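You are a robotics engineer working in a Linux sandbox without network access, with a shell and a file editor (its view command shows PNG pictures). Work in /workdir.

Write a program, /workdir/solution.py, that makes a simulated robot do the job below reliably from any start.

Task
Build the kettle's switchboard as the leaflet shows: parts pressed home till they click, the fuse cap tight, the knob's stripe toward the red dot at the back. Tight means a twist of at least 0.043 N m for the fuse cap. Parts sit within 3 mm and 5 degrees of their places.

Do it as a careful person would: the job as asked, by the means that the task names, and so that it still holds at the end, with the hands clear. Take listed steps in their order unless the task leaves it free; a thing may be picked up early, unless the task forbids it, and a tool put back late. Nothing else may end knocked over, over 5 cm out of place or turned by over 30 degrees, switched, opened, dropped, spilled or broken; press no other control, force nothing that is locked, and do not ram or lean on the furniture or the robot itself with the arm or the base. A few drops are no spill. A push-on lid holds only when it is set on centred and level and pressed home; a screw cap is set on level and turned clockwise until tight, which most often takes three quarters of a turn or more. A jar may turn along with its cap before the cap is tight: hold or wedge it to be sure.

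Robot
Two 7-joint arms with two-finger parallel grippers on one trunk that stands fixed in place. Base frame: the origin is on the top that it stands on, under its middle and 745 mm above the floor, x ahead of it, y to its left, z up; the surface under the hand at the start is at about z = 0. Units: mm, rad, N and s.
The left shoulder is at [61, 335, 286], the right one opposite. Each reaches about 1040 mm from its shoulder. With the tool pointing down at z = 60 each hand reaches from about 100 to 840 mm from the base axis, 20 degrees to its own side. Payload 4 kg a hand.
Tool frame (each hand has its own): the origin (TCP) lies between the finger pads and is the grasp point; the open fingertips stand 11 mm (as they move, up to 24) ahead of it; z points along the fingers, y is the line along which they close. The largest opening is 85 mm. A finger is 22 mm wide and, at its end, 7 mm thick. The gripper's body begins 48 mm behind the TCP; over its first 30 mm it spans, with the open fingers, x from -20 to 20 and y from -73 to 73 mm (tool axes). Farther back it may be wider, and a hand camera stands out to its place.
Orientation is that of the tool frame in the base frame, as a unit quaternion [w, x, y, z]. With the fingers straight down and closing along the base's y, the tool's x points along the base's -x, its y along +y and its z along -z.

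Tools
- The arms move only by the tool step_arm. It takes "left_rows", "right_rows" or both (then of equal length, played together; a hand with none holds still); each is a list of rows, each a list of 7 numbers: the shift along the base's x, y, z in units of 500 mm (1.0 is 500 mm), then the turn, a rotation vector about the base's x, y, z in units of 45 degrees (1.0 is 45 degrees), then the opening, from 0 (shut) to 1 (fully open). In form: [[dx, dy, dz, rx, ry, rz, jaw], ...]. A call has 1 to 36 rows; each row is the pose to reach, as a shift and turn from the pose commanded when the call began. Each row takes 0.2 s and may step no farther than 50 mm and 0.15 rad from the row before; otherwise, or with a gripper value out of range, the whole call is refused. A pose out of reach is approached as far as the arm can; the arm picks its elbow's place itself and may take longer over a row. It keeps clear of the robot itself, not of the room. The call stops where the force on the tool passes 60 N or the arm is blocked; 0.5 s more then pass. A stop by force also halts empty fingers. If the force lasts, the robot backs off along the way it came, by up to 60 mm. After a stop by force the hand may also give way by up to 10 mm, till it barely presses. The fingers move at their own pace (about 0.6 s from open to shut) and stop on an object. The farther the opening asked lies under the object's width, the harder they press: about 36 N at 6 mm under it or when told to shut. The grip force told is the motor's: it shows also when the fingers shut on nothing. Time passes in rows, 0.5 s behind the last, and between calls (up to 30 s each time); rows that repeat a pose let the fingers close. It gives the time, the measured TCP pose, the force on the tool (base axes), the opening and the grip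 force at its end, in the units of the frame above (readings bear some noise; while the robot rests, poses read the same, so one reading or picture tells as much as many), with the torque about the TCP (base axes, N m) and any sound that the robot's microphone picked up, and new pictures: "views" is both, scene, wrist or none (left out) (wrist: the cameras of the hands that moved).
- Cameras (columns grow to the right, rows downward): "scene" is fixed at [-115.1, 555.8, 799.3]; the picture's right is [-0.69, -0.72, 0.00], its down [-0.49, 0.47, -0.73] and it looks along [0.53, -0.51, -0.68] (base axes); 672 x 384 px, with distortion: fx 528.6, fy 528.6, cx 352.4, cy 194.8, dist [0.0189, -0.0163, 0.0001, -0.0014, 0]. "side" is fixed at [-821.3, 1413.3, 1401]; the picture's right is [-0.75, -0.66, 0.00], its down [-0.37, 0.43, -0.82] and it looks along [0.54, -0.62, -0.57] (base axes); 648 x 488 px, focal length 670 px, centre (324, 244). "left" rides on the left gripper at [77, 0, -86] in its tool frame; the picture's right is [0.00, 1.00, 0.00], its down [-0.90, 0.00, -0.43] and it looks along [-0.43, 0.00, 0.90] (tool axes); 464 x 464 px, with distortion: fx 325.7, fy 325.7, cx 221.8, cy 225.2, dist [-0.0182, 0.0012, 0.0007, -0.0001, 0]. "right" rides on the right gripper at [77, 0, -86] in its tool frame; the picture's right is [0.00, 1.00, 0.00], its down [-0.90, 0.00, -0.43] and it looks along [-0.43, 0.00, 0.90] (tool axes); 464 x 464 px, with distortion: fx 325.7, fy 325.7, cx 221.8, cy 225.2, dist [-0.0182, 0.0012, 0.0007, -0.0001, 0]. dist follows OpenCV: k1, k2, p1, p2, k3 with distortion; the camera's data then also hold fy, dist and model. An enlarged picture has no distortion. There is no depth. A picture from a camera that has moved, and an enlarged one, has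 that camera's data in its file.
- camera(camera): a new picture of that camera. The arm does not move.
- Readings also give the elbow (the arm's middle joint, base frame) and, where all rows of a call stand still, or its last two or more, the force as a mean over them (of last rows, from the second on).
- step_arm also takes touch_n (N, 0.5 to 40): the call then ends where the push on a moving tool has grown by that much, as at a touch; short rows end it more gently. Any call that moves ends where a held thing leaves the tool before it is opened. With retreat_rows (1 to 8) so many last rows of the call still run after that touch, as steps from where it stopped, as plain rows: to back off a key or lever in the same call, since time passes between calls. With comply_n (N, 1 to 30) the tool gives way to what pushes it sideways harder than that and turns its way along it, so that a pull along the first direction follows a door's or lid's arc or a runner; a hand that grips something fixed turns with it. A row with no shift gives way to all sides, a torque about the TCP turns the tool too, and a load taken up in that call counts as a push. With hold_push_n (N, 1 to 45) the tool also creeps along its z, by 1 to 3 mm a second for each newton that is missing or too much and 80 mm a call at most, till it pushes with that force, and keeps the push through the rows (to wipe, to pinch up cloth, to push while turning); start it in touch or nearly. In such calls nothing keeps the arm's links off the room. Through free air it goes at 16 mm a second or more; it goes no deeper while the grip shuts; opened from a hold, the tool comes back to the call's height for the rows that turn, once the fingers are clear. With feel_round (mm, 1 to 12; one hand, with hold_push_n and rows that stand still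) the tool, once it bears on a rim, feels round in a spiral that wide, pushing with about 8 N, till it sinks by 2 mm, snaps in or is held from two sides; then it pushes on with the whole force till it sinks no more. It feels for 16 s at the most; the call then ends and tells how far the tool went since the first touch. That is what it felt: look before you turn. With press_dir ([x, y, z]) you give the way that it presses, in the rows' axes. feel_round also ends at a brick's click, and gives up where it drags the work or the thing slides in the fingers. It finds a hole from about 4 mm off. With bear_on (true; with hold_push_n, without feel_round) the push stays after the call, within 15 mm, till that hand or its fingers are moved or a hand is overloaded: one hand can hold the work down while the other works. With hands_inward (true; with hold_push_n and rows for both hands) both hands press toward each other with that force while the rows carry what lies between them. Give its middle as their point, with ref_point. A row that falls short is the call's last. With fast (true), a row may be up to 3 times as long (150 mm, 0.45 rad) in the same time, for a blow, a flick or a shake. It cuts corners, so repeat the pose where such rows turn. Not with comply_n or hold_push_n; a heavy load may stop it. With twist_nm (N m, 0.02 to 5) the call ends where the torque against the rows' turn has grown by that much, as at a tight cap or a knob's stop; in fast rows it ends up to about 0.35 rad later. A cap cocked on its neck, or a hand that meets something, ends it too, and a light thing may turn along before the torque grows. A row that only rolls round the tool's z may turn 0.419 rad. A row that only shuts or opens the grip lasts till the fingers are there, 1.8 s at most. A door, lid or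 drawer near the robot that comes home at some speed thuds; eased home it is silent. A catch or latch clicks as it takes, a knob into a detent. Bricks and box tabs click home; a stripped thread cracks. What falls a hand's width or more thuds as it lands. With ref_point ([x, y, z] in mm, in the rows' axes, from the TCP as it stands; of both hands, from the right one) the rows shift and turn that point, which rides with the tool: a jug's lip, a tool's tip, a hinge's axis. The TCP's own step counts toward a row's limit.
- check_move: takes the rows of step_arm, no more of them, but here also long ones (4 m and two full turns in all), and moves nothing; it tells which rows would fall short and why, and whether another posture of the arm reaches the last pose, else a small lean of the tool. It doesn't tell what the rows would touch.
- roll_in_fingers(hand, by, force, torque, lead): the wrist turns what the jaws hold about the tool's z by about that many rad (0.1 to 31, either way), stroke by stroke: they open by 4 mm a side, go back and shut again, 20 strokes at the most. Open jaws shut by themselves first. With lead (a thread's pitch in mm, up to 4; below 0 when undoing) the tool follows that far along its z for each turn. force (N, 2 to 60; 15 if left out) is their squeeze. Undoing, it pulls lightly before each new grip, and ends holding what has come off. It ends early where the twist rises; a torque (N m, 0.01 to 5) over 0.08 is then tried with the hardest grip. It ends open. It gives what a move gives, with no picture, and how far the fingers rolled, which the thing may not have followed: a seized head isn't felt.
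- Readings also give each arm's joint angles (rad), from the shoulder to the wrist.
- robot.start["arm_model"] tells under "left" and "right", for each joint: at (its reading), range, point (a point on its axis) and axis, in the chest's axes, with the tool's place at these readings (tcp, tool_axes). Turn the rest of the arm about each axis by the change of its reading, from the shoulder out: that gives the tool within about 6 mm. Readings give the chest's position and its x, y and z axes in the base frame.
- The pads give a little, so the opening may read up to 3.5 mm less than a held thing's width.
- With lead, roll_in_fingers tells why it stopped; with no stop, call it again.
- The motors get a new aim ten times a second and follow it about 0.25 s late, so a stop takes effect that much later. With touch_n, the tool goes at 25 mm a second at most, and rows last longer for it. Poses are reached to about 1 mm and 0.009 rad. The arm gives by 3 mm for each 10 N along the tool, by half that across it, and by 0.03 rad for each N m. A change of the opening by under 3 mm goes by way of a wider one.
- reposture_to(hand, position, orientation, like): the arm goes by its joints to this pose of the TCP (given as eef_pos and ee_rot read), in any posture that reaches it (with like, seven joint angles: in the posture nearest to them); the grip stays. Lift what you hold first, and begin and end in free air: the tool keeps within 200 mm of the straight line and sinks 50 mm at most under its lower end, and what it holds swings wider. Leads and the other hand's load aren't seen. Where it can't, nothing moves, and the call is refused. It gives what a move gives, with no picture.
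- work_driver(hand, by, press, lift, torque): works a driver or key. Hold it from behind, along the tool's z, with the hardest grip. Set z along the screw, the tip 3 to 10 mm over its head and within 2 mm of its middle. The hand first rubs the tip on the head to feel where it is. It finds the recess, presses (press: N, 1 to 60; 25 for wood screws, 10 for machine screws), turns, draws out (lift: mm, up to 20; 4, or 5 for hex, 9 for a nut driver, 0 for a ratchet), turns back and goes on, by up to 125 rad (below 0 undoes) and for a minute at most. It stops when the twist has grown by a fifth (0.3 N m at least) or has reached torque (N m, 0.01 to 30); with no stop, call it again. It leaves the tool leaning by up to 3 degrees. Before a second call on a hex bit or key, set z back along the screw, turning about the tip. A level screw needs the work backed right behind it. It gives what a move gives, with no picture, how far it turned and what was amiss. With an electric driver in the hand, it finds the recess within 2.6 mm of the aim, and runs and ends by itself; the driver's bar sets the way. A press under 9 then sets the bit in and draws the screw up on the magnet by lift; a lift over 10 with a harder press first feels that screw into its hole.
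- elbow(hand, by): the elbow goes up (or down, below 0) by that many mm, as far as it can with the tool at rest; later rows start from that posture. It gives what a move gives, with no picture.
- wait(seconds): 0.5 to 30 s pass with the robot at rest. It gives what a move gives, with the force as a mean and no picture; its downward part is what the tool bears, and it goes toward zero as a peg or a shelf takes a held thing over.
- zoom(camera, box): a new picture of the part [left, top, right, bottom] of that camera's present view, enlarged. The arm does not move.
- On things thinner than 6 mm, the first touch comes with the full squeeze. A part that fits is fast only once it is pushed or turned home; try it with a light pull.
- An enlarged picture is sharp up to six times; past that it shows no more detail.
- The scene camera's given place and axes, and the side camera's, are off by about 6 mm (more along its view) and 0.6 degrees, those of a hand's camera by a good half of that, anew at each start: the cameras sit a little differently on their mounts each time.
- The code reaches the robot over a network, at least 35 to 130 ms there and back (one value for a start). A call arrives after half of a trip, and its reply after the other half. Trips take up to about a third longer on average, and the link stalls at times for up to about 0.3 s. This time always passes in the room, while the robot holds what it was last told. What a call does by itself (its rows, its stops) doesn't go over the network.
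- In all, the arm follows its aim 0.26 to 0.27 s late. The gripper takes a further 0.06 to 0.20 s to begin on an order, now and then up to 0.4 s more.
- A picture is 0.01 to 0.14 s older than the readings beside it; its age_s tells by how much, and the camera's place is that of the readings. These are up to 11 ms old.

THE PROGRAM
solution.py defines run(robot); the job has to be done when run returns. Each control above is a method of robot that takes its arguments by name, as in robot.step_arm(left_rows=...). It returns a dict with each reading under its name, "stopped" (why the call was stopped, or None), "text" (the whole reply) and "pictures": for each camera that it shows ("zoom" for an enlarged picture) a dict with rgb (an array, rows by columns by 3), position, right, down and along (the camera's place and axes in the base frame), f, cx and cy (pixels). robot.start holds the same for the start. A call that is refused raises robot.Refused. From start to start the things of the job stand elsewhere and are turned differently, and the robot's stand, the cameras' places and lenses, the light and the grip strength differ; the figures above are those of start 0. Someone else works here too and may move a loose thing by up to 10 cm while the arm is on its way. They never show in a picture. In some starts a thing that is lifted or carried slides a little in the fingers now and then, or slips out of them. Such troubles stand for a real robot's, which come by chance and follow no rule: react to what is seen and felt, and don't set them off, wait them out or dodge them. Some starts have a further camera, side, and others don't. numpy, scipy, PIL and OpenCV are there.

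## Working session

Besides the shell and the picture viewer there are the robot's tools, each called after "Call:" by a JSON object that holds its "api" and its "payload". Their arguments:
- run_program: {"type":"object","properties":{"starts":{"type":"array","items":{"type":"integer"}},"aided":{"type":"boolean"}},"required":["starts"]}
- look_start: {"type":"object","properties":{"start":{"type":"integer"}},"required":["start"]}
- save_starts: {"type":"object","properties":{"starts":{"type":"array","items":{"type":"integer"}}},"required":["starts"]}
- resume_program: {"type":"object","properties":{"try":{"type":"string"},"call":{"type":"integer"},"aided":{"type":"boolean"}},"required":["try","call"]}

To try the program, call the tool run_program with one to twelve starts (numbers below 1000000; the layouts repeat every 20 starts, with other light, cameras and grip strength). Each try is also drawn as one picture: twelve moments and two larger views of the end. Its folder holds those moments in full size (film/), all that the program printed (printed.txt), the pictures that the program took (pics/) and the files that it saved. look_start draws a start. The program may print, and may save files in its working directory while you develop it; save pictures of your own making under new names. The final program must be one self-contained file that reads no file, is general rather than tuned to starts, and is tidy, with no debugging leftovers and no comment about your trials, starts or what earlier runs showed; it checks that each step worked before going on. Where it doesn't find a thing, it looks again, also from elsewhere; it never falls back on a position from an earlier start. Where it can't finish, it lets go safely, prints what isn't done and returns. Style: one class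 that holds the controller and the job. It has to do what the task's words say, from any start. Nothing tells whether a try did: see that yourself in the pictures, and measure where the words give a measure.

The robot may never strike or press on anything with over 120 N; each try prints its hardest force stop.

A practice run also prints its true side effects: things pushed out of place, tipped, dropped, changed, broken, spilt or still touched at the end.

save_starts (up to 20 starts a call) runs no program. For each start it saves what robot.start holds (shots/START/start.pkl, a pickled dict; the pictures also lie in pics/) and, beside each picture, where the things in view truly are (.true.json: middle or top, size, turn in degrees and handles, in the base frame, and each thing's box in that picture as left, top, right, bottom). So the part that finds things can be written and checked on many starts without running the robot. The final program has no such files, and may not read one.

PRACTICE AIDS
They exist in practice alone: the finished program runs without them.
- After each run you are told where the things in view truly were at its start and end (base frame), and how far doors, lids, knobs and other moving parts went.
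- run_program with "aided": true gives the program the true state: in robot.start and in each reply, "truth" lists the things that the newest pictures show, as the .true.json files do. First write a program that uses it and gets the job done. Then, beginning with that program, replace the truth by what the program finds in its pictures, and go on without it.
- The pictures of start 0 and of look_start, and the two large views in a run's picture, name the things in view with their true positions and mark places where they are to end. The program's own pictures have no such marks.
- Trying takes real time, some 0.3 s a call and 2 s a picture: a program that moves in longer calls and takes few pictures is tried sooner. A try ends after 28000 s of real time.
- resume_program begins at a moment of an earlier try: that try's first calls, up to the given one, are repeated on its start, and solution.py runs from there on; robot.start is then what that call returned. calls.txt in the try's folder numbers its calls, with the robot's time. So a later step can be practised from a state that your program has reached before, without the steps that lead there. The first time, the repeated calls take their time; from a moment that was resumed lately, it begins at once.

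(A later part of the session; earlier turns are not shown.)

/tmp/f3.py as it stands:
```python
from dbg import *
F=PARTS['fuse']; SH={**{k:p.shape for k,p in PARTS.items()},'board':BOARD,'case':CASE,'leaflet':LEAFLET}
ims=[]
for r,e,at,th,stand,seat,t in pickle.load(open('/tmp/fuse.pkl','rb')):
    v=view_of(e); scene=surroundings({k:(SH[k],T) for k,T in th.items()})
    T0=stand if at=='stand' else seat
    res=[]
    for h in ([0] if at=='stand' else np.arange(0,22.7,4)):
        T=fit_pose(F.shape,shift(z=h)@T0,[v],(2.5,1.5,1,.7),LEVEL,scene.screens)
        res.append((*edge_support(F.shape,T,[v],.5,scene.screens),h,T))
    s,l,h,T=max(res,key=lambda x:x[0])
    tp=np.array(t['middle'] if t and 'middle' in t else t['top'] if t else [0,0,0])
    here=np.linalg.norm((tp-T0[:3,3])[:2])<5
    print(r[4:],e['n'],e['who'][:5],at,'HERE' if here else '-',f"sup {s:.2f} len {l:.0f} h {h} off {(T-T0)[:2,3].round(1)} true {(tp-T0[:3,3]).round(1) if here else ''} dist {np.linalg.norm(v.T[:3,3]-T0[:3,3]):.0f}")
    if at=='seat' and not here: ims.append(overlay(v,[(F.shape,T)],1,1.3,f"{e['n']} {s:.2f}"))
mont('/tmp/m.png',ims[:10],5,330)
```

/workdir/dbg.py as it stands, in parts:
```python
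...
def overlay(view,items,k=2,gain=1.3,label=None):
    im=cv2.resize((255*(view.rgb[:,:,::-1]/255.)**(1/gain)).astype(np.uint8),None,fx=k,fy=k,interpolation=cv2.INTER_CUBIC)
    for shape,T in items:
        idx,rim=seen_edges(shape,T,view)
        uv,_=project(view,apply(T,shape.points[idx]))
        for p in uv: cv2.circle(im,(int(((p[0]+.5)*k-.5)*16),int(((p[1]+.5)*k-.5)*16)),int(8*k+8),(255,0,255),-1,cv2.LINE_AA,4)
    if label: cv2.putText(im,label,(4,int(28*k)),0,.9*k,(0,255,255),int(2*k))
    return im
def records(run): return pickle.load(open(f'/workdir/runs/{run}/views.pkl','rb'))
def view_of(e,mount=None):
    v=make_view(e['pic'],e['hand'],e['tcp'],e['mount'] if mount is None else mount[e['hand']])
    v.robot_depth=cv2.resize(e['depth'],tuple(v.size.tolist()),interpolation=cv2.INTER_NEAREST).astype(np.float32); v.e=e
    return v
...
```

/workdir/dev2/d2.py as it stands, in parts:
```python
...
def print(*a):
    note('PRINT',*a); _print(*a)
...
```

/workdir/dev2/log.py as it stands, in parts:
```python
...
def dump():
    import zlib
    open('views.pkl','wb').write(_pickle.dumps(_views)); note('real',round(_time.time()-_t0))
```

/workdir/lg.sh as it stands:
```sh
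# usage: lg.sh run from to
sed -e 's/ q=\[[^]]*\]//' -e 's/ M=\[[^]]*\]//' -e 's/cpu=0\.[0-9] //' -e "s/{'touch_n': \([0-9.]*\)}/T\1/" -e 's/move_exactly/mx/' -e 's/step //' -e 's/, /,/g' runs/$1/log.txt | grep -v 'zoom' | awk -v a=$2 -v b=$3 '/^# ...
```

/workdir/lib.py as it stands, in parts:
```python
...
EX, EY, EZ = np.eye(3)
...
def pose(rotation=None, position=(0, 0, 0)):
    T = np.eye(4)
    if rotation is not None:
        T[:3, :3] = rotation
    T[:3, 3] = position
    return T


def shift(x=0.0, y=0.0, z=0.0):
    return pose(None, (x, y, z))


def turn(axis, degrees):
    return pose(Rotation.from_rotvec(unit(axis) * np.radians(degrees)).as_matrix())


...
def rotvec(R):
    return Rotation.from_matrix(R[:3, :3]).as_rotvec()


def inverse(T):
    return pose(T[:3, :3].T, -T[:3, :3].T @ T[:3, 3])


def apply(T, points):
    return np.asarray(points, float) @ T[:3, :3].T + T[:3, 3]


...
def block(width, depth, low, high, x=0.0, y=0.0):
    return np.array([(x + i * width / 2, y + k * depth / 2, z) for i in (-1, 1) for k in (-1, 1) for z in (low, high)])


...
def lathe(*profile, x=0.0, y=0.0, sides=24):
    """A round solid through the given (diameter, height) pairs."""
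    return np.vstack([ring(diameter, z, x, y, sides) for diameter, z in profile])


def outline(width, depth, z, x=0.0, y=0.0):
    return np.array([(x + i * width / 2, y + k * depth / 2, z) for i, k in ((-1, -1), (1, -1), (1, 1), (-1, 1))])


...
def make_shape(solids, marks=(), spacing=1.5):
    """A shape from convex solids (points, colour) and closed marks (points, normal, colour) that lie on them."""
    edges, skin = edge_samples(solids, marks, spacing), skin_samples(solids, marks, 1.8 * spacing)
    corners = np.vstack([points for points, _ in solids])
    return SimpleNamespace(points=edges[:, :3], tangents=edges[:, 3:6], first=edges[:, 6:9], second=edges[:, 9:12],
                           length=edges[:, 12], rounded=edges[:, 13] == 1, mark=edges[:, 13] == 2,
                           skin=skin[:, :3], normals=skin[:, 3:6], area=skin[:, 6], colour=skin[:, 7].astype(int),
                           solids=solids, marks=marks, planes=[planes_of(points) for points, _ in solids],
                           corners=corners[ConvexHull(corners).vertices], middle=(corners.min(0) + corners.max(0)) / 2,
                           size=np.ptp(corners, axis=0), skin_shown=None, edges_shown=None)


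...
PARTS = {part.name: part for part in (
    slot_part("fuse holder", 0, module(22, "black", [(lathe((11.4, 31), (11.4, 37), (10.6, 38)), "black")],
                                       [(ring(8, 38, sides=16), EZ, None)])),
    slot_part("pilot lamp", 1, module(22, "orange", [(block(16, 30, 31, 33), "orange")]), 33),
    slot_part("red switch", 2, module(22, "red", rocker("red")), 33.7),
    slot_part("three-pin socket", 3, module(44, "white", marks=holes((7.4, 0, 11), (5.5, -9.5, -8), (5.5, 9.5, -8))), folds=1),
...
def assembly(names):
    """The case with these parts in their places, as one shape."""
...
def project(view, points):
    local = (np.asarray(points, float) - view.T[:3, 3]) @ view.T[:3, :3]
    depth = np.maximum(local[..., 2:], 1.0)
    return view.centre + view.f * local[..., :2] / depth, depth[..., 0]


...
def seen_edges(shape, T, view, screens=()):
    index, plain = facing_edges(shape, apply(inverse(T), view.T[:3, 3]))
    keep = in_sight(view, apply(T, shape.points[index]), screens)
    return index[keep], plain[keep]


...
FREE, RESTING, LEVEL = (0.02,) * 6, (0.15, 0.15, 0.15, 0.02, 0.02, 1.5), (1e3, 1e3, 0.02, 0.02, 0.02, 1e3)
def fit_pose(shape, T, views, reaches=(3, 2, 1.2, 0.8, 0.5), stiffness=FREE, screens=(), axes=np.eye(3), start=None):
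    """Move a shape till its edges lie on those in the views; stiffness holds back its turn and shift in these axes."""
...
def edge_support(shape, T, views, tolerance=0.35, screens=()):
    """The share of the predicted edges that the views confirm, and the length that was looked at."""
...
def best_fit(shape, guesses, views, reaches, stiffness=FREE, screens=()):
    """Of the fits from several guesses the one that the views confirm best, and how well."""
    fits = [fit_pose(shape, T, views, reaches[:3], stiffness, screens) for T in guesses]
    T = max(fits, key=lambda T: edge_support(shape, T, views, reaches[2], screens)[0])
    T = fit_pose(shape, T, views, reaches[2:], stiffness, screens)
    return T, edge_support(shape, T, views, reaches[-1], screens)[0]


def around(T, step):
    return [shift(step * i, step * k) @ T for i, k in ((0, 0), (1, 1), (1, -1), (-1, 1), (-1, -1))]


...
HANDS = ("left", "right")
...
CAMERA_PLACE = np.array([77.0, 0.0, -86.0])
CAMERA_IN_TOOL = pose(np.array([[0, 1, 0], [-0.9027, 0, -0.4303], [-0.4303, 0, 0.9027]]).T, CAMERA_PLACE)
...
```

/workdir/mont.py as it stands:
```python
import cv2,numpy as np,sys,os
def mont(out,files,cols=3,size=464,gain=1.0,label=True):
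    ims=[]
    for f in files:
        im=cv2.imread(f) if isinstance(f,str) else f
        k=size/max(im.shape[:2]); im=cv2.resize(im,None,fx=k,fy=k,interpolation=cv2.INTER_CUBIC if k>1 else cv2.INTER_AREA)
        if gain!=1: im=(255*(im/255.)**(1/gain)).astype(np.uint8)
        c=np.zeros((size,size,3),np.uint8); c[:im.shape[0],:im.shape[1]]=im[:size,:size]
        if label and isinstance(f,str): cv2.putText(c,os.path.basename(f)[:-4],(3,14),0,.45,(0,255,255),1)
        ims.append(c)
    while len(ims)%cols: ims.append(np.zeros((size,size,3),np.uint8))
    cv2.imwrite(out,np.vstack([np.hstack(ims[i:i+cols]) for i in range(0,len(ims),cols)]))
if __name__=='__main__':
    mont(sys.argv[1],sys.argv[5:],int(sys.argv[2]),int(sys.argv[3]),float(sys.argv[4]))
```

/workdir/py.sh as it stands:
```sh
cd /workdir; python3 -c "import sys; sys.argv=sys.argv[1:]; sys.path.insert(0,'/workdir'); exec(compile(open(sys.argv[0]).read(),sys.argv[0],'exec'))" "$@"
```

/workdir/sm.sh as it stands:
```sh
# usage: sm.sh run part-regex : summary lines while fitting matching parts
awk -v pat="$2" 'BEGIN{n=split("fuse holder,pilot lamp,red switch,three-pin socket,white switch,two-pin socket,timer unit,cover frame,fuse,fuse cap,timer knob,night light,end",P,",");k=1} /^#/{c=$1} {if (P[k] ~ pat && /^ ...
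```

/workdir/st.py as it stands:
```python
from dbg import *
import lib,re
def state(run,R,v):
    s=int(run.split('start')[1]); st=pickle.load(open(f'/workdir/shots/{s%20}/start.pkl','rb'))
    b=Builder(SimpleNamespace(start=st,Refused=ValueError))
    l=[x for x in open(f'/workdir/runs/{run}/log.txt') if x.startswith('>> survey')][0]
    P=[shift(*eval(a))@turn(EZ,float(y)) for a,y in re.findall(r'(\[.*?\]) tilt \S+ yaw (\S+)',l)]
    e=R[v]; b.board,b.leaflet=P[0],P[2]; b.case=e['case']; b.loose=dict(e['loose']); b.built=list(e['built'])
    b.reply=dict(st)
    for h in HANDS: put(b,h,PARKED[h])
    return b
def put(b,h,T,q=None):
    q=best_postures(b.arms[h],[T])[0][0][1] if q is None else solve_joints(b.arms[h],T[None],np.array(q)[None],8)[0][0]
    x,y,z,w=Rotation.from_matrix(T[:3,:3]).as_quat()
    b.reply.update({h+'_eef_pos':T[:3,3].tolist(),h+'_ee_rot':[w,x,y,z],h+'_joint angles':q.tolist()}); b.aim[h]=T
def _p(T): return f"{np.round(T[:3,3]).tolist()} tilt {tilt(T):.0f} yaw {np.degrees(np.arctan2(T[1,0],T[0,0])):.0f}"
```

```bash
cd /workdir && sed -i "s|tp=np.array(t\['middle'\].*|tp=np.array(t['centre'] if t else [0,0,0])|" /tmp/f3.py && sh py.sh /tmp/f3.py
```

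```text
start5 27 check stand HERE sup 0.39 len 51 h 0 off [2.3 1.1] true [ 0.6 -0.7 18. ] dist 456
start5 33 check stand HERE sup 0.20 len 39 h 0 off [-2.3  1.2] true [ 0.6 -0.7 18. ] dist 422
start5 337 check stand HERE sup 0.43 len 51 h 0 off [ 1.8 -0.7] true [ 0.6 -0.7 18. ] dist 459
start5 341 check stand HERE sup 0.49 len 39 h 0 off [-1.  -1.8] true [ 0.6 -0.7 18. ] dist 425
start5 365 check stand HERE sup 0.62 len 44 h 0 off [-0.5 -2.2] true [ 0.6 -0.7 18. ] dist 403
start5 369 check stand HERE sup 0.50 len 53 h 0 off [-1.9  0.2] true [ 0.6 -0.7 18. ] dist 442
start5 373 check stand HERE sup 0.55 len 63 h 0 off [0.9 0.3] true [ 0.6 -0.7 18. ] dist 465
start5 391 check stand HERE sup 0.84 len 64 h 0 off [-0.2  0.5] true [ 0.6 -0.7 18. ] dist 477
start5 399 look_ stand HERE sup 0.72 len 46 h 0 off [ 1.  -0.9] true [ 0.6 -0.7 18. ] dist 192
start5 403 check stand HERE sup 0.53 len 48 h 0 off [ 1.8 -0.9] true [ 0.6 -0.7 18. ] dist 455
start5 407 check stand HERE sup 0.46 len 51 h 0 off [2.1 0.3] true [ 0.6 -0.7 18. ] dist 455
start5 423 check stand HERE sup 0.57 len 44 h 0 off [-0.3 -2.5] true [ 0.6 -0.7 18. ] dist 400
start5 427 check stand HERE sup 0.50 len 53 h 0 off [-1.7  0.4] true [ 0.6 -0.7 18. ] dist 436
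start5 428 check seat - sup 0.54 len 32 h 0.0 off [0.6 0.3] true  dist 339
start5 432 check stand HERE sup 0.54 len 64 h 0 off [ 0.8 -0.1] true [ 0.6 -0.7 18. ] dist 464
start5 433 check seat - sup 0.58 len 35 h 0.0 off [-2.4 -0.7] true  dist 352
start5 468 check stand HERE sup 0.17 len 39 h 0 off [-2.1  1. ] true [ 0.6 -0.7 18. ] dist 423
start5 477 check stand HERE sup 0.45 len 51 h 0 off [2.2 1.1] true [ 0.6 -0.7 18. ] dist 454
start5 481 check stand HERE sup 0.15 len 39 h 0 off [-0.5  1.5] true [ 0.6 -0.7 18. ] dist 422
start5 485 check seat - sup 0.47 len 37 h 0.0 off [-1.2  0.9] true  dist 392
start5 495 check seat - sup 0.51 len 38 h 0.0 off [ 0. -1.] true  dist 408
start5 509 check stand HERE sup 0.14 len 38 h 0 off [0.5 1. ] true [ 0.6 -0.7 18. ] dist 425
start5 518 check stand HERE sup 0.43 len 51 h 0 off [2.3 1.2] true [ 0.6 -0.7 18. ] dist 452
start5 523 check stand HERE sup 0.17 len 38 h 0 off [-2.1  0.8] true [ 0.6 -0.7 18. ] dist 421
start5 526 check seat - sup 0.44 len 37 h 0.0 off [-1.   1.5] true  dist 393
start5 536 check seat - sup 0.55 len 38 h 0.0 off [-0.7 -1.3] true  dist 410
start5 550 check stand HERE sup 0.12 len 39 h 0 off [-0.1  0.1] true [ 0.6 -0.7 18. ] dist 421
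start5 559 check stand HERE sup 0.11 len 51 h 0 off [0.5 0.3] true [ 0.6 -0.7 18. ] dist 452
start5 564 check stand HERE sup 0.48 len 38 h 0 off [-0.9 -1.8] true [ 0.6 -0.7 18. ] dist 421
start5 570 check seat - sup 0.44 len 37 h 0.0 off [-1.1  1. ] true  dist 392
start5 582 check seat - sup 0.54 len 38 h 0.0 off [-0.5 -1.4] true  dist 410
start7 27 check stand HERE sup 0.74 len 33 h 0 off [-1.3 -0.3] true [-0.9  0.1 18. ] dist 421
start7 303 look_ stand HERE sup 0.70 len 47 h 0 off [-0.8  0.2] true [-0.9  0.1 18. ] dist 191
start7 308 check stand HERE sup 0.82 len 33 h 0 off [-1.  -0.4] true [-0.9  0.1 18. ] dist 420
start7 313 look_ stand HERE sup 0.69 len 47 h 0 off [-1.2  0.3] true [-0.9  0.1 18. ] dist 192
start7 318 check stand HERE sup 0.79 len 33 h 0 off [-0.9 -0.3] true [-0.9  0.1 18. ] dist 419
start7 324 look_ stand HERE sup 0.69 len 47 h 0 off [-0.8 -0.1] true [-0.9  0.1 18. ] dist 192
start7 329 check stand HERE sup 0.83 len 33 h 0 off [-0.9 -0.5] true [-0.9  0.1 18. ] dist 420
start7 334 look_ stand HERE sup 0.66 len 47 h 0 off [-1.2  0. ] true [-0.9  0.1 18. ] dist 191
start7 339 check stand HERE sup 0.83 len 33 h 0 off [-1.2  0.5] true [-0.9  0.1 18. ] dist 421
start7 344 look_ stand HERE sup 0.69 len 47 h 0 off [-0.6  0.2] true [-0.9  0.1 18. ] dist 193
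start9 27 check stand HERE sup 0.58 len 49 h 0 off [-0.5 -0.1] true [-0.1  0.1 18. ] dist 462
start9 34 check stand HERE sup 0.77 len 39 h 0 off [-0.3 -0.2] true [-0.1  0.1 18. ] dist 433
start9 273 look_ stand HERE sup 0.71 len 47 h 0 off [-0.  1.] true [-0.1  0.1 18. ] dist 188
start9 279 check stand HERE sup 0.81 len 39 h 0 off [-0.4 -0.6] true [-0.1  0.1 18. ] dist 434
start9 283 look_ stand HERE sup 0.80 len 46 h 0 off [-0.5  0.2] true [-0.1  0.1 18. ] dist 196
start9 303 confi seat HERE sup 0.69 len 36 h 0.0 off [-0.1 -0. ] true [ 0.2 -0.  17.7] dist 193
start9 307 check stand - sup 0.10 len 39 h 0 off [-0.   0.2] true  dist 434
start9 317 check stand - sup 0.14 len 49 h 0 off [-0.8  0.6] true  dist 461
start9 321 check stand - sup 0.10 len 39 h 0 off [0.  0.5] true  dist 434
start9 324 check seat HERE sup 0.80 len 36 h 0.0 off [-0.2 -0.5] true [ 0.2 -0.  17.7] dist 401
start9 349 confi seat HERE sup 0.78 len 36 h 0.0 off [ 0.6 -0.1] true [ 0.  -0.2 17.7] dist 187
start9 353 check stand - sup 0.09 len 40 h 0 off [-1.5  1. ] true  dist 435
start9 361 check stand - sup 0.10 len 49 h 0 off [-0.9 -0.3] true  dist 459
start9 365 check stand - sup 0.10 len 39 h 0 off [ 0.1 -0.3] true  dist 435
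start9 368 check seat HERE sup 0.79 len 39 h 4.0 off [-0.9  0.5] true [ 0.  -0.2 17.7] dist 402
start9 392 confi seat HERE sup 0.76 len 36 h 0.0 off [0.6 0. ] true [ 0.4 -0.5 17.7] dist 188
start9 396 check stand - sup 0.10 len 40 h 0 off [ 0.5 -0.2] true  dist 434
start9 404 check stand - sup 0.10 len 49 h 0 off [-1.  -0.3] true  dist 460
start9 408 check stand - sup 0.10 len 40 h 0 off [ 0.3 -0.2] true  dist 434
start9 412 check seat HERE sup 0.78 len 39 h 4.0 off [0.1 0.7] true [ 0.4 -0.5 17.7] dist 402
start9 435 confi seat HERE sup 0.84 len 36 h 0.0 off [ 0.6 -0.1] true [ 0.8  0.1 17.7] dist 188
start15 29 check stand HERE sup 0.70 len 38 h 0 off [-0.5 -0.2] true [-0.7  0.2 18. ] dist 428
start15 296 look_ stand HERE sup 0.66 len 47 h 0 off [-0.7  0.4] true [-0.7  0.2 18. ] dist 191
start15 301 check stand HERE sup 0.72 len 38 h 0 off [-0.7  0.1] true [-0.7  0.2 18. ] dist 427
start15 310 look_ stand HERE sup 0.65 len 47 h 0 off [-0.6  0.2] true [-0.7  0.2 18. ] dist 190
start15 331 confi seat HERE sup 0.83 len 35 h 0.0 off [-0.5  0.8] true [-0.6  0.1 17.7] dist 188
```

View /tmp/m.png

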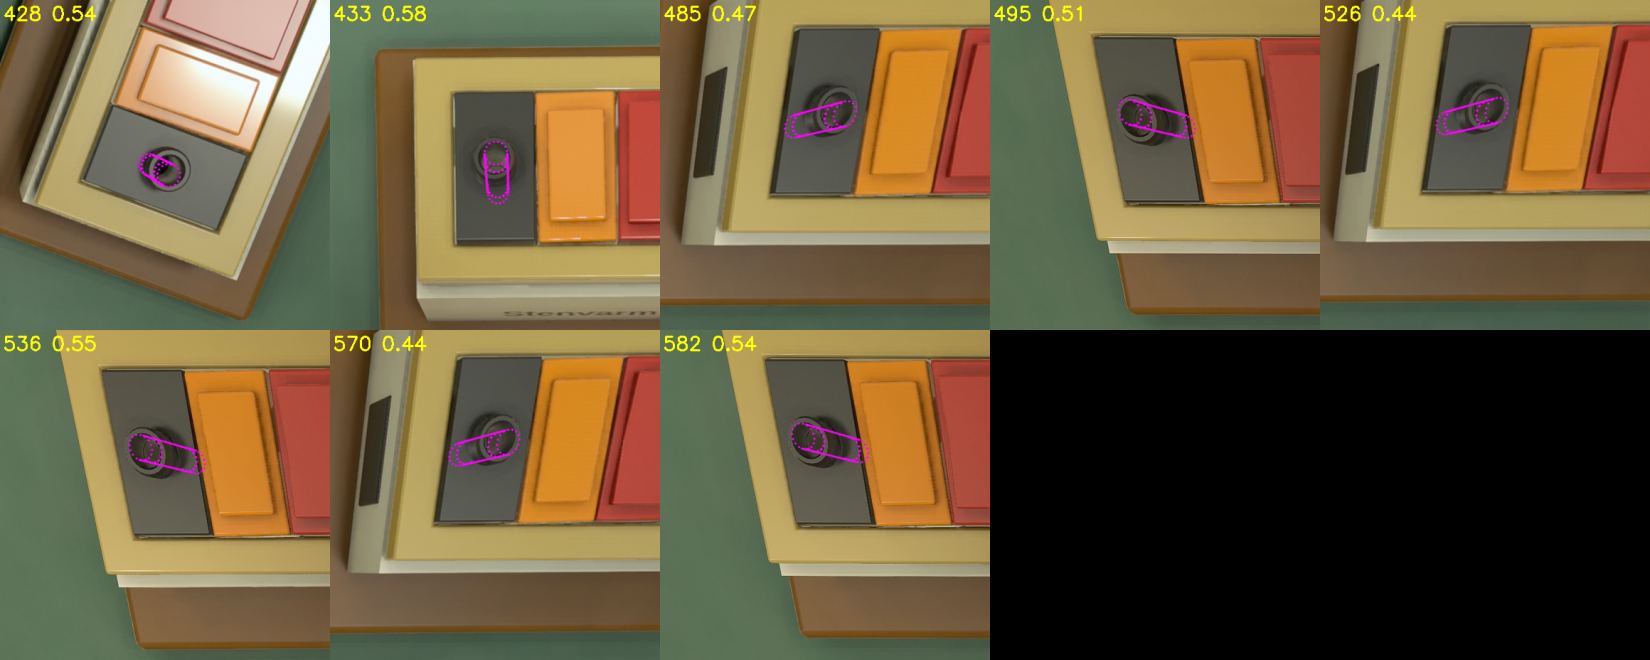

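```bash
cd /workdir && cat > /tmp/c1.py <<'EOF'
from st import *
for run in ('022_start5','022_start9'):
    R=records(run); print(run, {k:v for k,v in R[5]['pic'].items() if k!='rgb'})
    for h in HANDS:
        m=[e['mount'] for e in R if e['hand']==h][-1]; D=inverse(CAMERA_IN_TOOL)@m; print(h,D[:3,3],np.degrees(rotvec(D)))
    b=state(run,R,20)
    for i,e in enumerate(R[:140]):
        if e['point'] is None and e['who'] in('scan','<listcomp>','find_workplace','calibrate_cameras'):
            v=view_of(e,{h:[x['mount'] for x in R if x['hand']==h][-1] for h in HANDS}); d=np.array(e['pic']['position'])-apply(v.tool,CAMERA_PLACE)
            sh=assembly(e['built']); c=e['case'] if e['built'] else b.case
            T,s=best_fit(sh,around(c,3),[v],(5,3,2,1.2,.8),LEVEL)
            print(e['n'],e['hand'],e['who'],v.T[:3,3].round(),'d',d.round(1),'case off',(T-c)[:2,3].round(1),f"{s:.2f}",len(seen_edges(sh,T,v)[0]),e['pic'].get('age_s'))
    del R
EOF
sh py.sh /tmp/c1.py
```

```text
022_start5 {'position': array([430. , 122.1, 433. ]), 'right': array([ 0.003, -1.   , -0.003]), 'down': array([-1.   , -0.003,  0.009]), 'along': array([-0.009,  0.003, -1.   ]), 'f': 502.4, 'cx': 83.6, 'cy': 101.9, 'age_s': 0.022}
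left [-4.745 -1.612  8.295] [-0.248  0.175 -0.084]
right [ 0.849  4.068 -0.724] [ 0.361  0.01  -0.124]
8 left find_workplace [432. 129. 420.] d [-0.  -0.6 -0.2] case off [-0.4 -3.4] 0.58 483 0.035
11 right find_workplace [ 427. -162.  430.] d [-1.   0.4  1.9] case off [ 0.2 -0. ] 0.71 802 0.049
15 right calibrate_cameras [ 387. -111.  292.] d [-1.   0.7  2. ] case off [0.1 0.1] 0.87 922 0.031
17 right calibrate_cameras [333. -33. 272.] d [-0.7  0.1  1.8] case off [-0. -0.] 0.91 665 0.033
22 left calibrate_cameras [ 387. -107.  286.] d [ 0.  -0.5 -0.3] case off [ 0.1 -0. ] 0.80 922 0.017
24 left calibrate_cameras [ 336. -188.  262.] d [ 0.3 -0.2 -0.5] case off [-0.1  0. ] 0.88 658 0.03
26 left scan [433. 387. 423.] d [-0.3 -0.6 -0.4] case off [0. 0.] 0.00 0 0.031
32 left scan [432. 124. 421.] d [-0.2 -0.6 -0.4] case off [-0.4 -3.4] 0.62 546 0.02
42 left scan [298. 125. 419.] d [ 0.2 -0.7 -0.7] case off [ 1.4 -0.7] 0.80 372 0.036
53 left scan [298. 384. 420.] d [-0.3 -0.5 -0.4] case off [0. 0.] 0.00 0 0.017
60 right scan [ 427. -420.  431.] d [-0.9  0.5  1.8] case off [-3.8 -4.1] 0.51 155 0.03
68 right scan [ 424. -157.  431.] d [-1.2  0.2  1.4] case off [0.3 0.2] 0.69 807 0.02
80 right scan [ 297. -161.  433.] d [-1.   0.6  1.7] case off [0.2 1. ] 0.90 663 0.026
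91 right scan [ 300. -422.  432.] d [-0.8  0.9  2. ] case off [-0.3  2.4] 0.67 210 0.024
158 right scan [ 299. -417.  431.] d [-1.1  0.8  1.6] case off [-1.1  1.9] 0.66 206 0.021
164 right scan [ 295. -155.  429.] d [-1.   0.7  1.7] case off [-1.   0.7] 0.81 831 0.018
290 right scan [ 296. -162.  431.] d [-1.1  0.4  2.1] case off [0.6 1.2] 0.69 1273 0.022
022_start9 {'position': array([431.9, 119.6, 431. ]), 'right': array([-0.003, -1.   , -0.003]), 'down': array([-1.   ,  0.003,  0.013]), 'along': array([-0.013,  0.002, -1.   ]), 'f': 500.6, 'cx': 84.9, 'cy': 100.0, 'age_s': 0.037}
left [ 3.35   0.897 -2.488] [-0.124 -0.195 -0.024]
right [ 0.713 -0.779  3.345] [-0.175 -0.061 -0.26 ]
8 left find_workplace [430. 115. 432.] d [ 0.   0.2 -0.2] case off [-1.  -0.2] 0.57 563 0.02
11 right find_workplace [ 431. -159.  428.] d [-0.3 -1.1  0.9] case off [0.4 0. ] 0.62 805 0.026
15 right calibrate_cameras [ 388. -108.  287.] d [ 0.6 -0.3  0.8] case off [-0.1 -0.1] 0.85 922 0.015
17 right calibrate_cameras [331. -29. 266.] d [ 0.4 -0.9  1. ] case off [-0.2  0.2] 0.89 661 0.04
22 left calibrate_cameras [ 390. -112.  293.] d [-0.3  0.1 -0.2] case off [ 0.1 -0.1] 0.86 922 0.042
24 left calibrate_cameras [ 326. -189.  273.] d [ 0.4  0.2 -0.2] case off [0.1 0.1] 0.92 664 0.037
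26 left scan [431. 377. 434.] d [ 0.   0.3 -0.1] case off [0. 0.] 0.00 0 0.029
33 left scan [429. 118. 432.] d [-0.4 -0.1 -0.3] case off [-0.   0.3] 0.65 548 0.038
40 left scan [300. 118. 434.] d [-0.3  0.  -0.3] case off [0.1 0.3] 0.85 476 0.017
47 left scan [302. 376. 433.] d [ 0.   0.2 -0.1] case off [0. 0.] 0.00 0 0.039
52 right scan [ 431. -421.  426.] d [ 0.1 -0.1  0.9] case off [-2.1 -0.9] 0.68 229 0.016
60 right scan [ 430. -160.  428.] d [-0.9 -0.3  0.3] case off [ 0.6 -0.5] 0.66 809 0.014
66 right scan [ 298. -160.  425.] d [-0.7 -1.3  1. ] case off [0.9 1. ] 0.91 551 0.032
74 right scan [ 299. -421.  427.] d [ 0.1 -0.6  1.5] case off [0.7 0.8] 0.67 180 0.016
278 left scan [429. 116. 433.] d [ 0.   0.3 -0.2] case off [-0.6 -0.2] 0.56 929 0.04
281 left scan [430. 377. 432.] d [-0.1 -0.4 -0.1] case off [0. 0.] 0.00 0 0.015
306 left scan [428. 117. 433.] d [ 0.1 -0.1 -0.5] case off [-0.5 -0. ] 0.56 955 0.031
312 right scan [ 428. -163.  426.] d [-0.1 -0.7  1.1] case off [-0.5  0.3] 0.55 1559 0.022
316 left scan [429. 376. 433.] d [-0.1  0.5 -0.2] case off [0. 0.] 0.00 0 0.025
320 left scan [427. 120. 433.] d [-0.3  0.  -0.2] case off [-0.4 -0.2] 0.54 925 0.045
323 left scan [299. 118. 432.] d [ 0.1  0.5 -0.2] case off [-0.2 -0.4] 0.59 1024 0.03
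329 left scan [303. 375. 433.] d [-0.2 -0.1 -0.4] case off [0. 0.] 0.00 0 0.018
332 right scan [ 430. -424.  427.] d [-0.3 -0.7  1.1] case off [-2.4 -0.1] 0.50 403 0.029
336 right scan [ 431. -164.  429.] d [-0.1 -1.1  0.8] case off [-0.3  0.6] 0.54 1542 0.016
339 right scan [ 297. -164.  431.] d [-0.1 -0.7  1.4] case off [0.1 0.6] 0.65 1557 0.042
341 right scan [ 299. -424.  427.] d [-0.2 -0.6  1.1] case off [-1.   2.3] 0.57 310 0.031
```

```bash
cd /workdir && sh sm.sh 022_start9 'knob' 200 | grep -v search; sh sm.sh 022_start15 'knob' 200 | grep -v search; cat > /tmp/k1.py <<'EOF'
from st import *
K=PARTS['timer knob']; ims=[]; keep=[]
for run in ('022_start9','022_start15'):
    R=records(run)
    for i,e in enumerate(R):
        if len(e['built'])==10 and e['who'] in('look_at_part','confirm') and e['point'] is not None:
            t=[t for t in e['truth'] if t['name']=='timer knob'][0]
            v=view_of(e); T0=shift(*t['centre'][:2],t['foot_top_z'][0])@turn(EZ,t['yaw'])
            T=fit_pose(K.shape,T0,[v],(2,1.5,1,.7),LEVEL)
            print(run,e['n'],t,np.degrees(np.arctan2(T[1,0],T[0,0])).round(1),T[:3,3])
            keep.append((e,t))
            c=project(v,apply(T,(0,0,12)))[0].astype(int); im=overlay(v,[(K.shape,T)],3,1.8); im0=overlay(v,[],3,1.8)
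            for m in (im0,im): ims.append(m[max(0,3*c[1]-330):3*c[1]+330,max(0,3*c[0]-330):3*c[0]+330])
pickle.dump(keep,open('/tmp/knob.pkl','wb'))
mont('/tmp/m.png',ims[:12],4,400)
EOF
sh py.sh /tmp/k1.py
```

```text
#461 plan timer knob right cost 1.01 w 25 spare 18 grasp [0.0,0.0,27.87] r[-0.0,-0.0,-150.0] slant 0 seat [329.6,-199.9,73.3] tilt 0.0 yaw -90.1
#463 look_at_part timer knob sup 0.80 col 0.93 [338.1,-394.0,9.0] tilt 0.0 yaw -23.3 moved [1.1 0.2]
#469 sight_held [-0.38,-0.03,-28.39] r[0.0,0.0,150.4] sure True at [329.3,-199.8,99.9] tilt 0.4 yaw -89.9
#473 sight_held [-0.33,0.06,-28.37] r[0.0,0.0,150.6] sure True at [331.2,-199.4,84.6] tilt 0.3 yaw -89.5
#483 confirm True sup 0.76 col 0.92 [0.3,0.2,0.0] tilt 0.0 yaw -1.1
#483 fit ========== timer knob done
#357 plan timer knob right cost 1.41 w 25 spare 18 grasp [0.0,0.0,27.87] r[0.0,0.0,180.0] slant 26 seat [381.1,-100.0,73.3] tilt 0.0 yaw -90.0
#360 look_at_part timer knob sup 0.81 col 0.63 [414.7,-391.8,5.0] tilt 17.9 yaw -79.2 moved [2.9 7.9]
#366 sight_held [0.03,0.28,-28.68] r[-5.4,0.1,170.5] sure False at [380.8,-96.6,99.4] tilt 3.6 yaw -99.5
#370 sight_held [0.28,0.28,-28.69] r[-6.3,0.1,168.8] sure False at [379.0,-99.7,84.7] tilt 0.5 yaw -91.7
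#380 confirm False sup 0.77 col 0.89 [0.1,0.0,0.0] tilt 0.0 yaw 5.5
#392 PRINT The timer knob sits at its depth,but no click was heard.
#395 confirm True sup 0.77 col 0.89 [0.3,-0.1,-0.0] tilt 0.0 yaw 1.3
#395 fit ========== timer knob done
022_start9 463 {'name': 'timer knob', 'centre': [338.0, -394.0, 18.0], 'size': [25.0, 25.0, 17.0], 'yaw': -26.0, 'tilt': 0, 'foot_top_z': [9.0, 26.0]} -23.3 [ 338.124 -394.036    9.   ]
022_start9 483 {'name': 'timer knob', 'centre': [330.0, -200.0, 79.0], 'size': [25.0, 25.0, 17.0], 'yaw': -94.0, 'tilt': 0, 'foot_top_z': [70.0, 87.0]} -88.6 [ 330.026 -199.956   70.   ]
022_start15 360 {'name': 'timer knob', 'centre': [415.0, -393.0, 13.0], 'size': [25.0, 25.0, 17.0], 'yaw': -80.0, 'tilt': 23, 'foot_top_z': [-1.0, 26.0]} -75.0 [ 414.916 -393.179   -1.   ]
022_start15 380 {'name': 'timer knob', 'centre': [380.0, -100.0, 79.0], 'size': [25.0, 25.0, 17.0], 'yaw': -89.0, 'tilt': 0, 'foot_top_z': [70.0, 87.0]} -84.3 [ 380.083 -100.117   70.   ]
022_start15 395 {'name': 'timer knob', 'centre': [381.0, -99.0, 79.0], 'size': [25.0, 25.0, 17.0], 'yaw': -93.0, 'tilt': 0, 'foot_top_z': [70.0, 87.0]} -91.6 [380.749 -99.547  70.   ]
```

View /tmp/m.png

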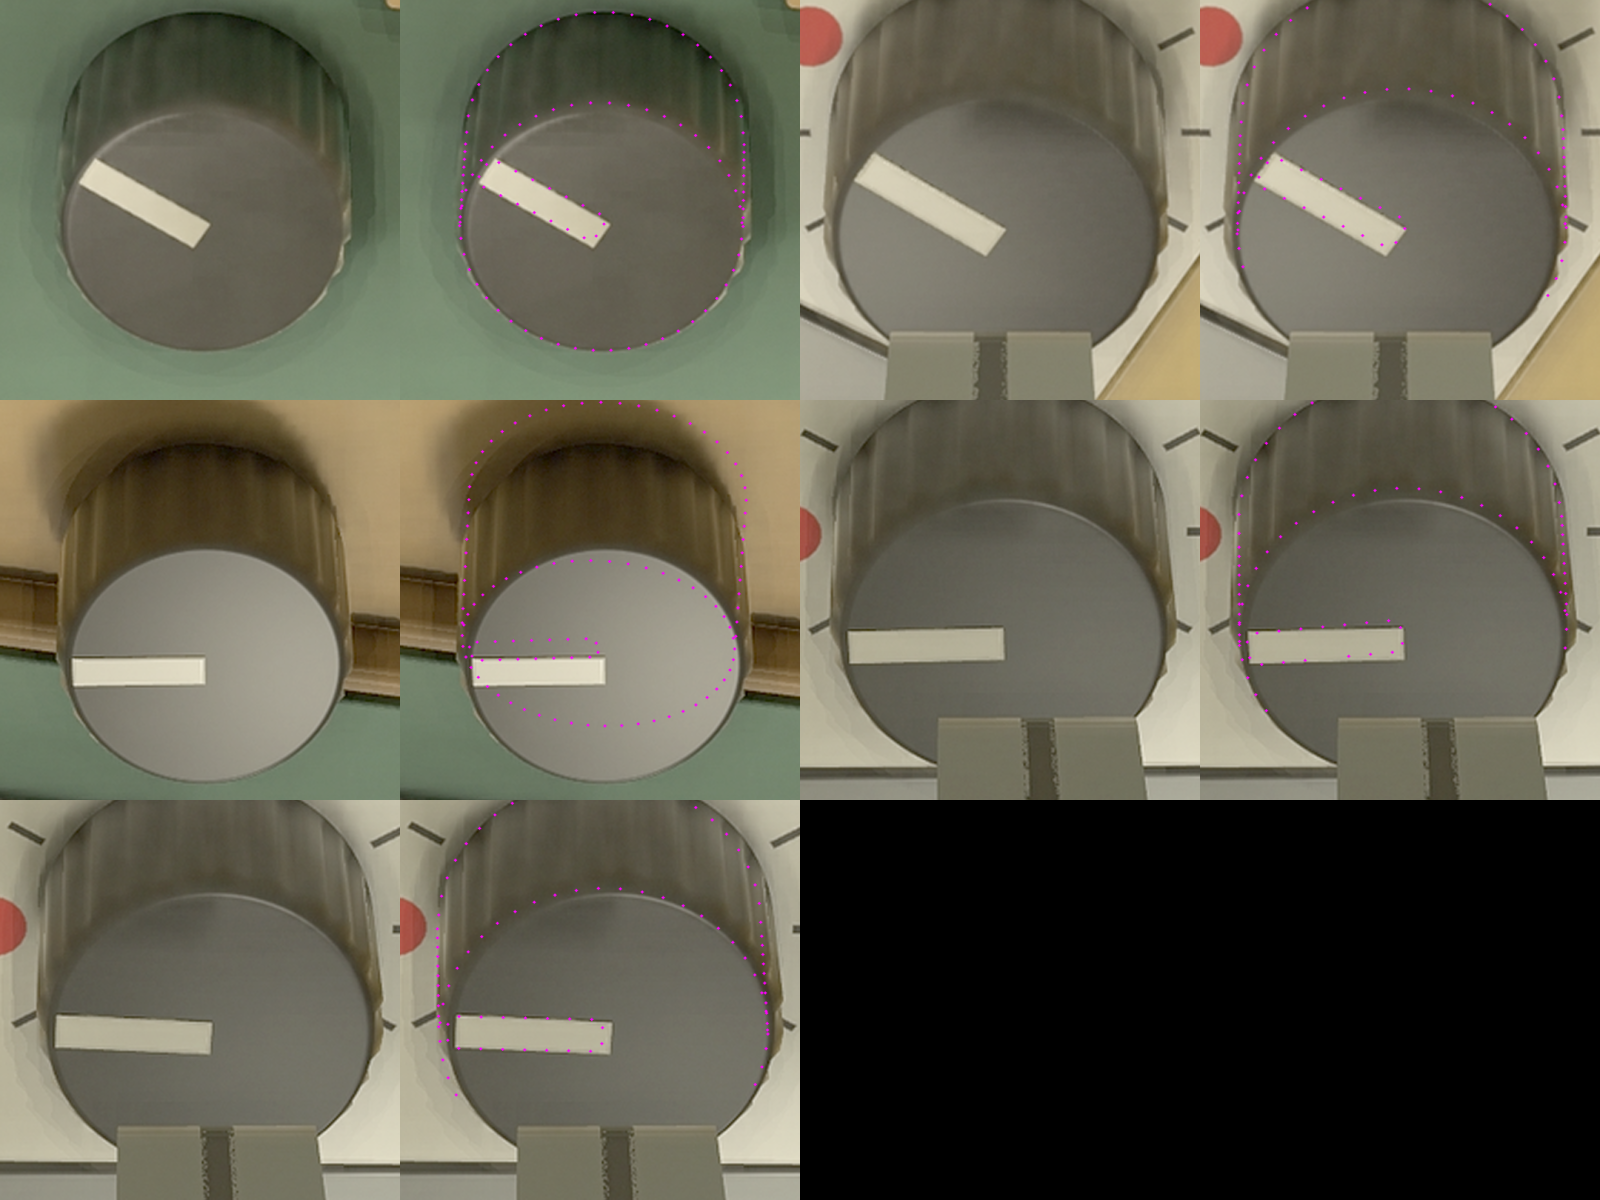

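```bash
cd /workdir && sh lg.sh 022_start15 371 395 260 | grep -v ">> sight_case"; cat > /tmp/k2.py <<'EOF'
from dbg import *
K=PARTS['timer knob']
def stripe(z,w=2.6,l=11,y=5.6): 
    s=make_shape([(block(40,40,z-1,z),'black')],[(outline(w,l,z,0,y),EZ,'white')],spacing=.7)
    keep=s.mark
    for k in ('points','tangents','first','second','length','rounded','mark'): setattr(s,k,getattr(s,k)[keep])
    s.middle=np.array([0,y,z]); return s
for e,t in pickle.load(open('/tmp/knob.pkl','rb')):
    if t['tilt']: continue
    v=view_of(e); T0=shift(*t['centre'][:2],9 if t['foot_top_z'][0]<20 else 70.3)@turn(EZ,t['yaw'])
    body=make_shape([(lathe((25.3,0),(23.5,17)),'black')])
    B=fit_pose(body,T0,[v],(2,1.5,1,.7),LEVEL); B=pose(T0[:3,:3],B[:3,3])
    for z in (17,17.5,18):
        S=stripe(z); T=fit_pose(S,B,[v],(1.2,.8,.6,.4,.4),LEVEL)
        print(e['n'],z,t['yaw'],np.degrees(np.arctan2(T[1,0],T[0,0])).round(1),apply(inverse(B),T[:3,3]).round(2),edge_support(S,T,[v],.1)[0].round(2))
EOF
sh py.sh /tmp/k2.py
```

```text
#371 t=818.2 right 1 insert<advance  p=[379.3,-98.0,112.7] F=[0.4,-0.6,0.0] w=24.8  e=[-1.0,0.5,0.6]
#372 t=821.0 right 7 feel_way<insert T5 p=[380.0,-98.6,102.9] F=[0.5,-0.3,0.9] w=24.8  e=[-0.3,-0.1,1.0]
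#373 t=822.2 right 1 grip<let_go  p=[379.9,-98.5,102.8] F=[0.0,0.0,0.8] w=32.1  e=[-0.3,0.0,0.6]
#374 t=823.7 right 3 stand_over<press  p=[379.2,-97.7,124.4] F=[-0.4,0.0,-0.2] w=32.1  e=[-1.0,0.8,0.9]
#375 t=825.2 right 3 stand_over<press  p=[380.3,-99.4,123.8] F=[-0.1,-1.1,-0.1] w=0.3  e=[0.1,1.0,0.3]
#376 t=827.9 right 9 feel_way<press T18 p=[380.4,-100.4,111.2] F=[-1.4,-3.2,11.8] w=0.3 heard: snap e=[0.2,-0.0,5.2]
#377 t=829.4 right 3 press<advance  p=[379.2,-100.8,123.6] F=[0.5,-0.9,-1.0] w=0.3  e=[-1.0,-0.4,0.1]
#378 t=830.5 right 1 confirm<g  p=[378.9,-101.0,138.8] F=[0.4,0.2,-0.2] w=0.3  e=[-1.0,-0.5,0.3]
>> confirm False sup 0.77 col 0.89 [0.1,0.0,0.0] tilt 0.0 yaw 5.5
#381 t=833.4 right 1 stand_over<turn_straight  p=[378.9,-101.0,138.6] F=[-1.0,0.7,-0.2] w=0.3  e=[-0.8,-0.4,0.0]
#382 t=834.9 right 3 stand_over<turn_straight  p=[379.1,-99.6,114.6] F=[-0.4,0.3,-0.7] w=34.7  e=[-0.9,0.5,0.4]
#383 t=837.6 right 9 feel_way<turn_straight T6 p=[380.4,-100.0,100.7] F=[-0.6,-0.1,-0.1] w=34.7  e=[0.4,0.1,-0.5]
#384 t=838.9 right 1 grip<turn_straight  p=[380.3,-100.0,101.1] F=[0.1,-1.2,0.6] w=25.2  e=[0.2,0.1,-0.0]
#385 t=840.0 right 1 turn_straight<advance {'twist_nm': 0.15} p=[380.3,-99.9,101.0] F=[0.5,-0.5,0.5] w=25.2 heard: pop e=[0.3,0.2,-0.2]
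#386 t=841.8 right 1 grip<turn_straight  p=[380.3,-99.9,101.0] F=[-0.5,0.2,0.6] w=35.0  e=[0.2,0.2,-0.2]
#387 t=843.3 right 3 stand_over<press  p=[380.0,-101.1,123.5] F=[0.0,-0.4,0.3] w=35.0  e=[-0.1,-1.0,-0.0]
#388 t=844.5 right 2 stand_over<press  p=[379.8,-101.1,123.1] F=[-0.1,-0.4,0.1] w=0.1  e=[-0.2,-1.0,-0.4]
#389 t=847.2 right 9 feel_way<press T18 p=[379.4,-99.8,111.2] F=[-2.6,-1.8,10.7] w=0.1  e=[-0.6,0.3,5.2]
#390 t=848.8 right 3 press<advance  p=[380.1,-99.8,123.3] F=[-0.3,0.0,0.2] w=0.1  e=[0.1,0.3,-0.2]
#391 t=851.8 right 11 feel_way<press T27.0 p=[379.3,-99.8,111.0] F=[-6.0,-3.4,18.4] w=0.1  e=[-0.7,0.3,7.7]
#392 t=853.3 right 3 press<advance  p=[379.7,-99.6,124.0] F=[-0.1,0.0,0.6] w=0.1  e=[-0.3,0.5,0.5]
PRINT The timer knob sits at its depth,but no click was heard.
#393 t=854.6 right 2 confirm<g  p=[380.9,-99.9,138.9] F=[-0.5,0.6,0.1] w=0.1  e=[1.0,0.1,0.3]
>> confirm True sup 0.77 col 0.89 [0.3,-0.1,-0.0] tilt 0.0 yaw 1.3
>> fit ========== timer knob done
>> plan night light right cost 0.05 w 34 spare 18 grasp [0.0,0.0,40.06] r[0.0,0.0,0.0] slant 0 seat [380.1,-55.2,61.0] tilt 0.0 yaw -90.0
463 17 -26.0 -26.1 [-0.45 -0.35  0.  ] 0.94
463 17.5 -26.0 -26.1 [-0.22 -0.25  0.  ] 0.96
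463 18 -26.0 -26.1 [ 0.02 -0.13  0.  ] 0.97
483 17 -94.0 -93.4 [-0.71 -0.08  0.  ] 0.96
483 17.5 -94.0 -93.4 [-0.47  0.05  0.  ] 0.97
483 18 -94.0 -93.4 [-0.23  0.19 -0.  ] 0.97
380 17 -89.0 -88.9 [-0.7  -0.07  0.  ] 0.98
380 17.5 -89.0 -88.9 [-0.41 -0.09 -0.  ] 0.98
380 18 -89.0 -89.0 [-0.13 -0.11 -0.  ] 0.97
395 17 -93.0 -93.2 [-0.64 -0.36  0.  ] 0.98
395 17.5 -93.0 -93.1 [-0.35 -0.35 -0.  ] 0.98
395 18 -93.0 -93.2 [-0.07 -0.35 -0.  ] 0.97
```

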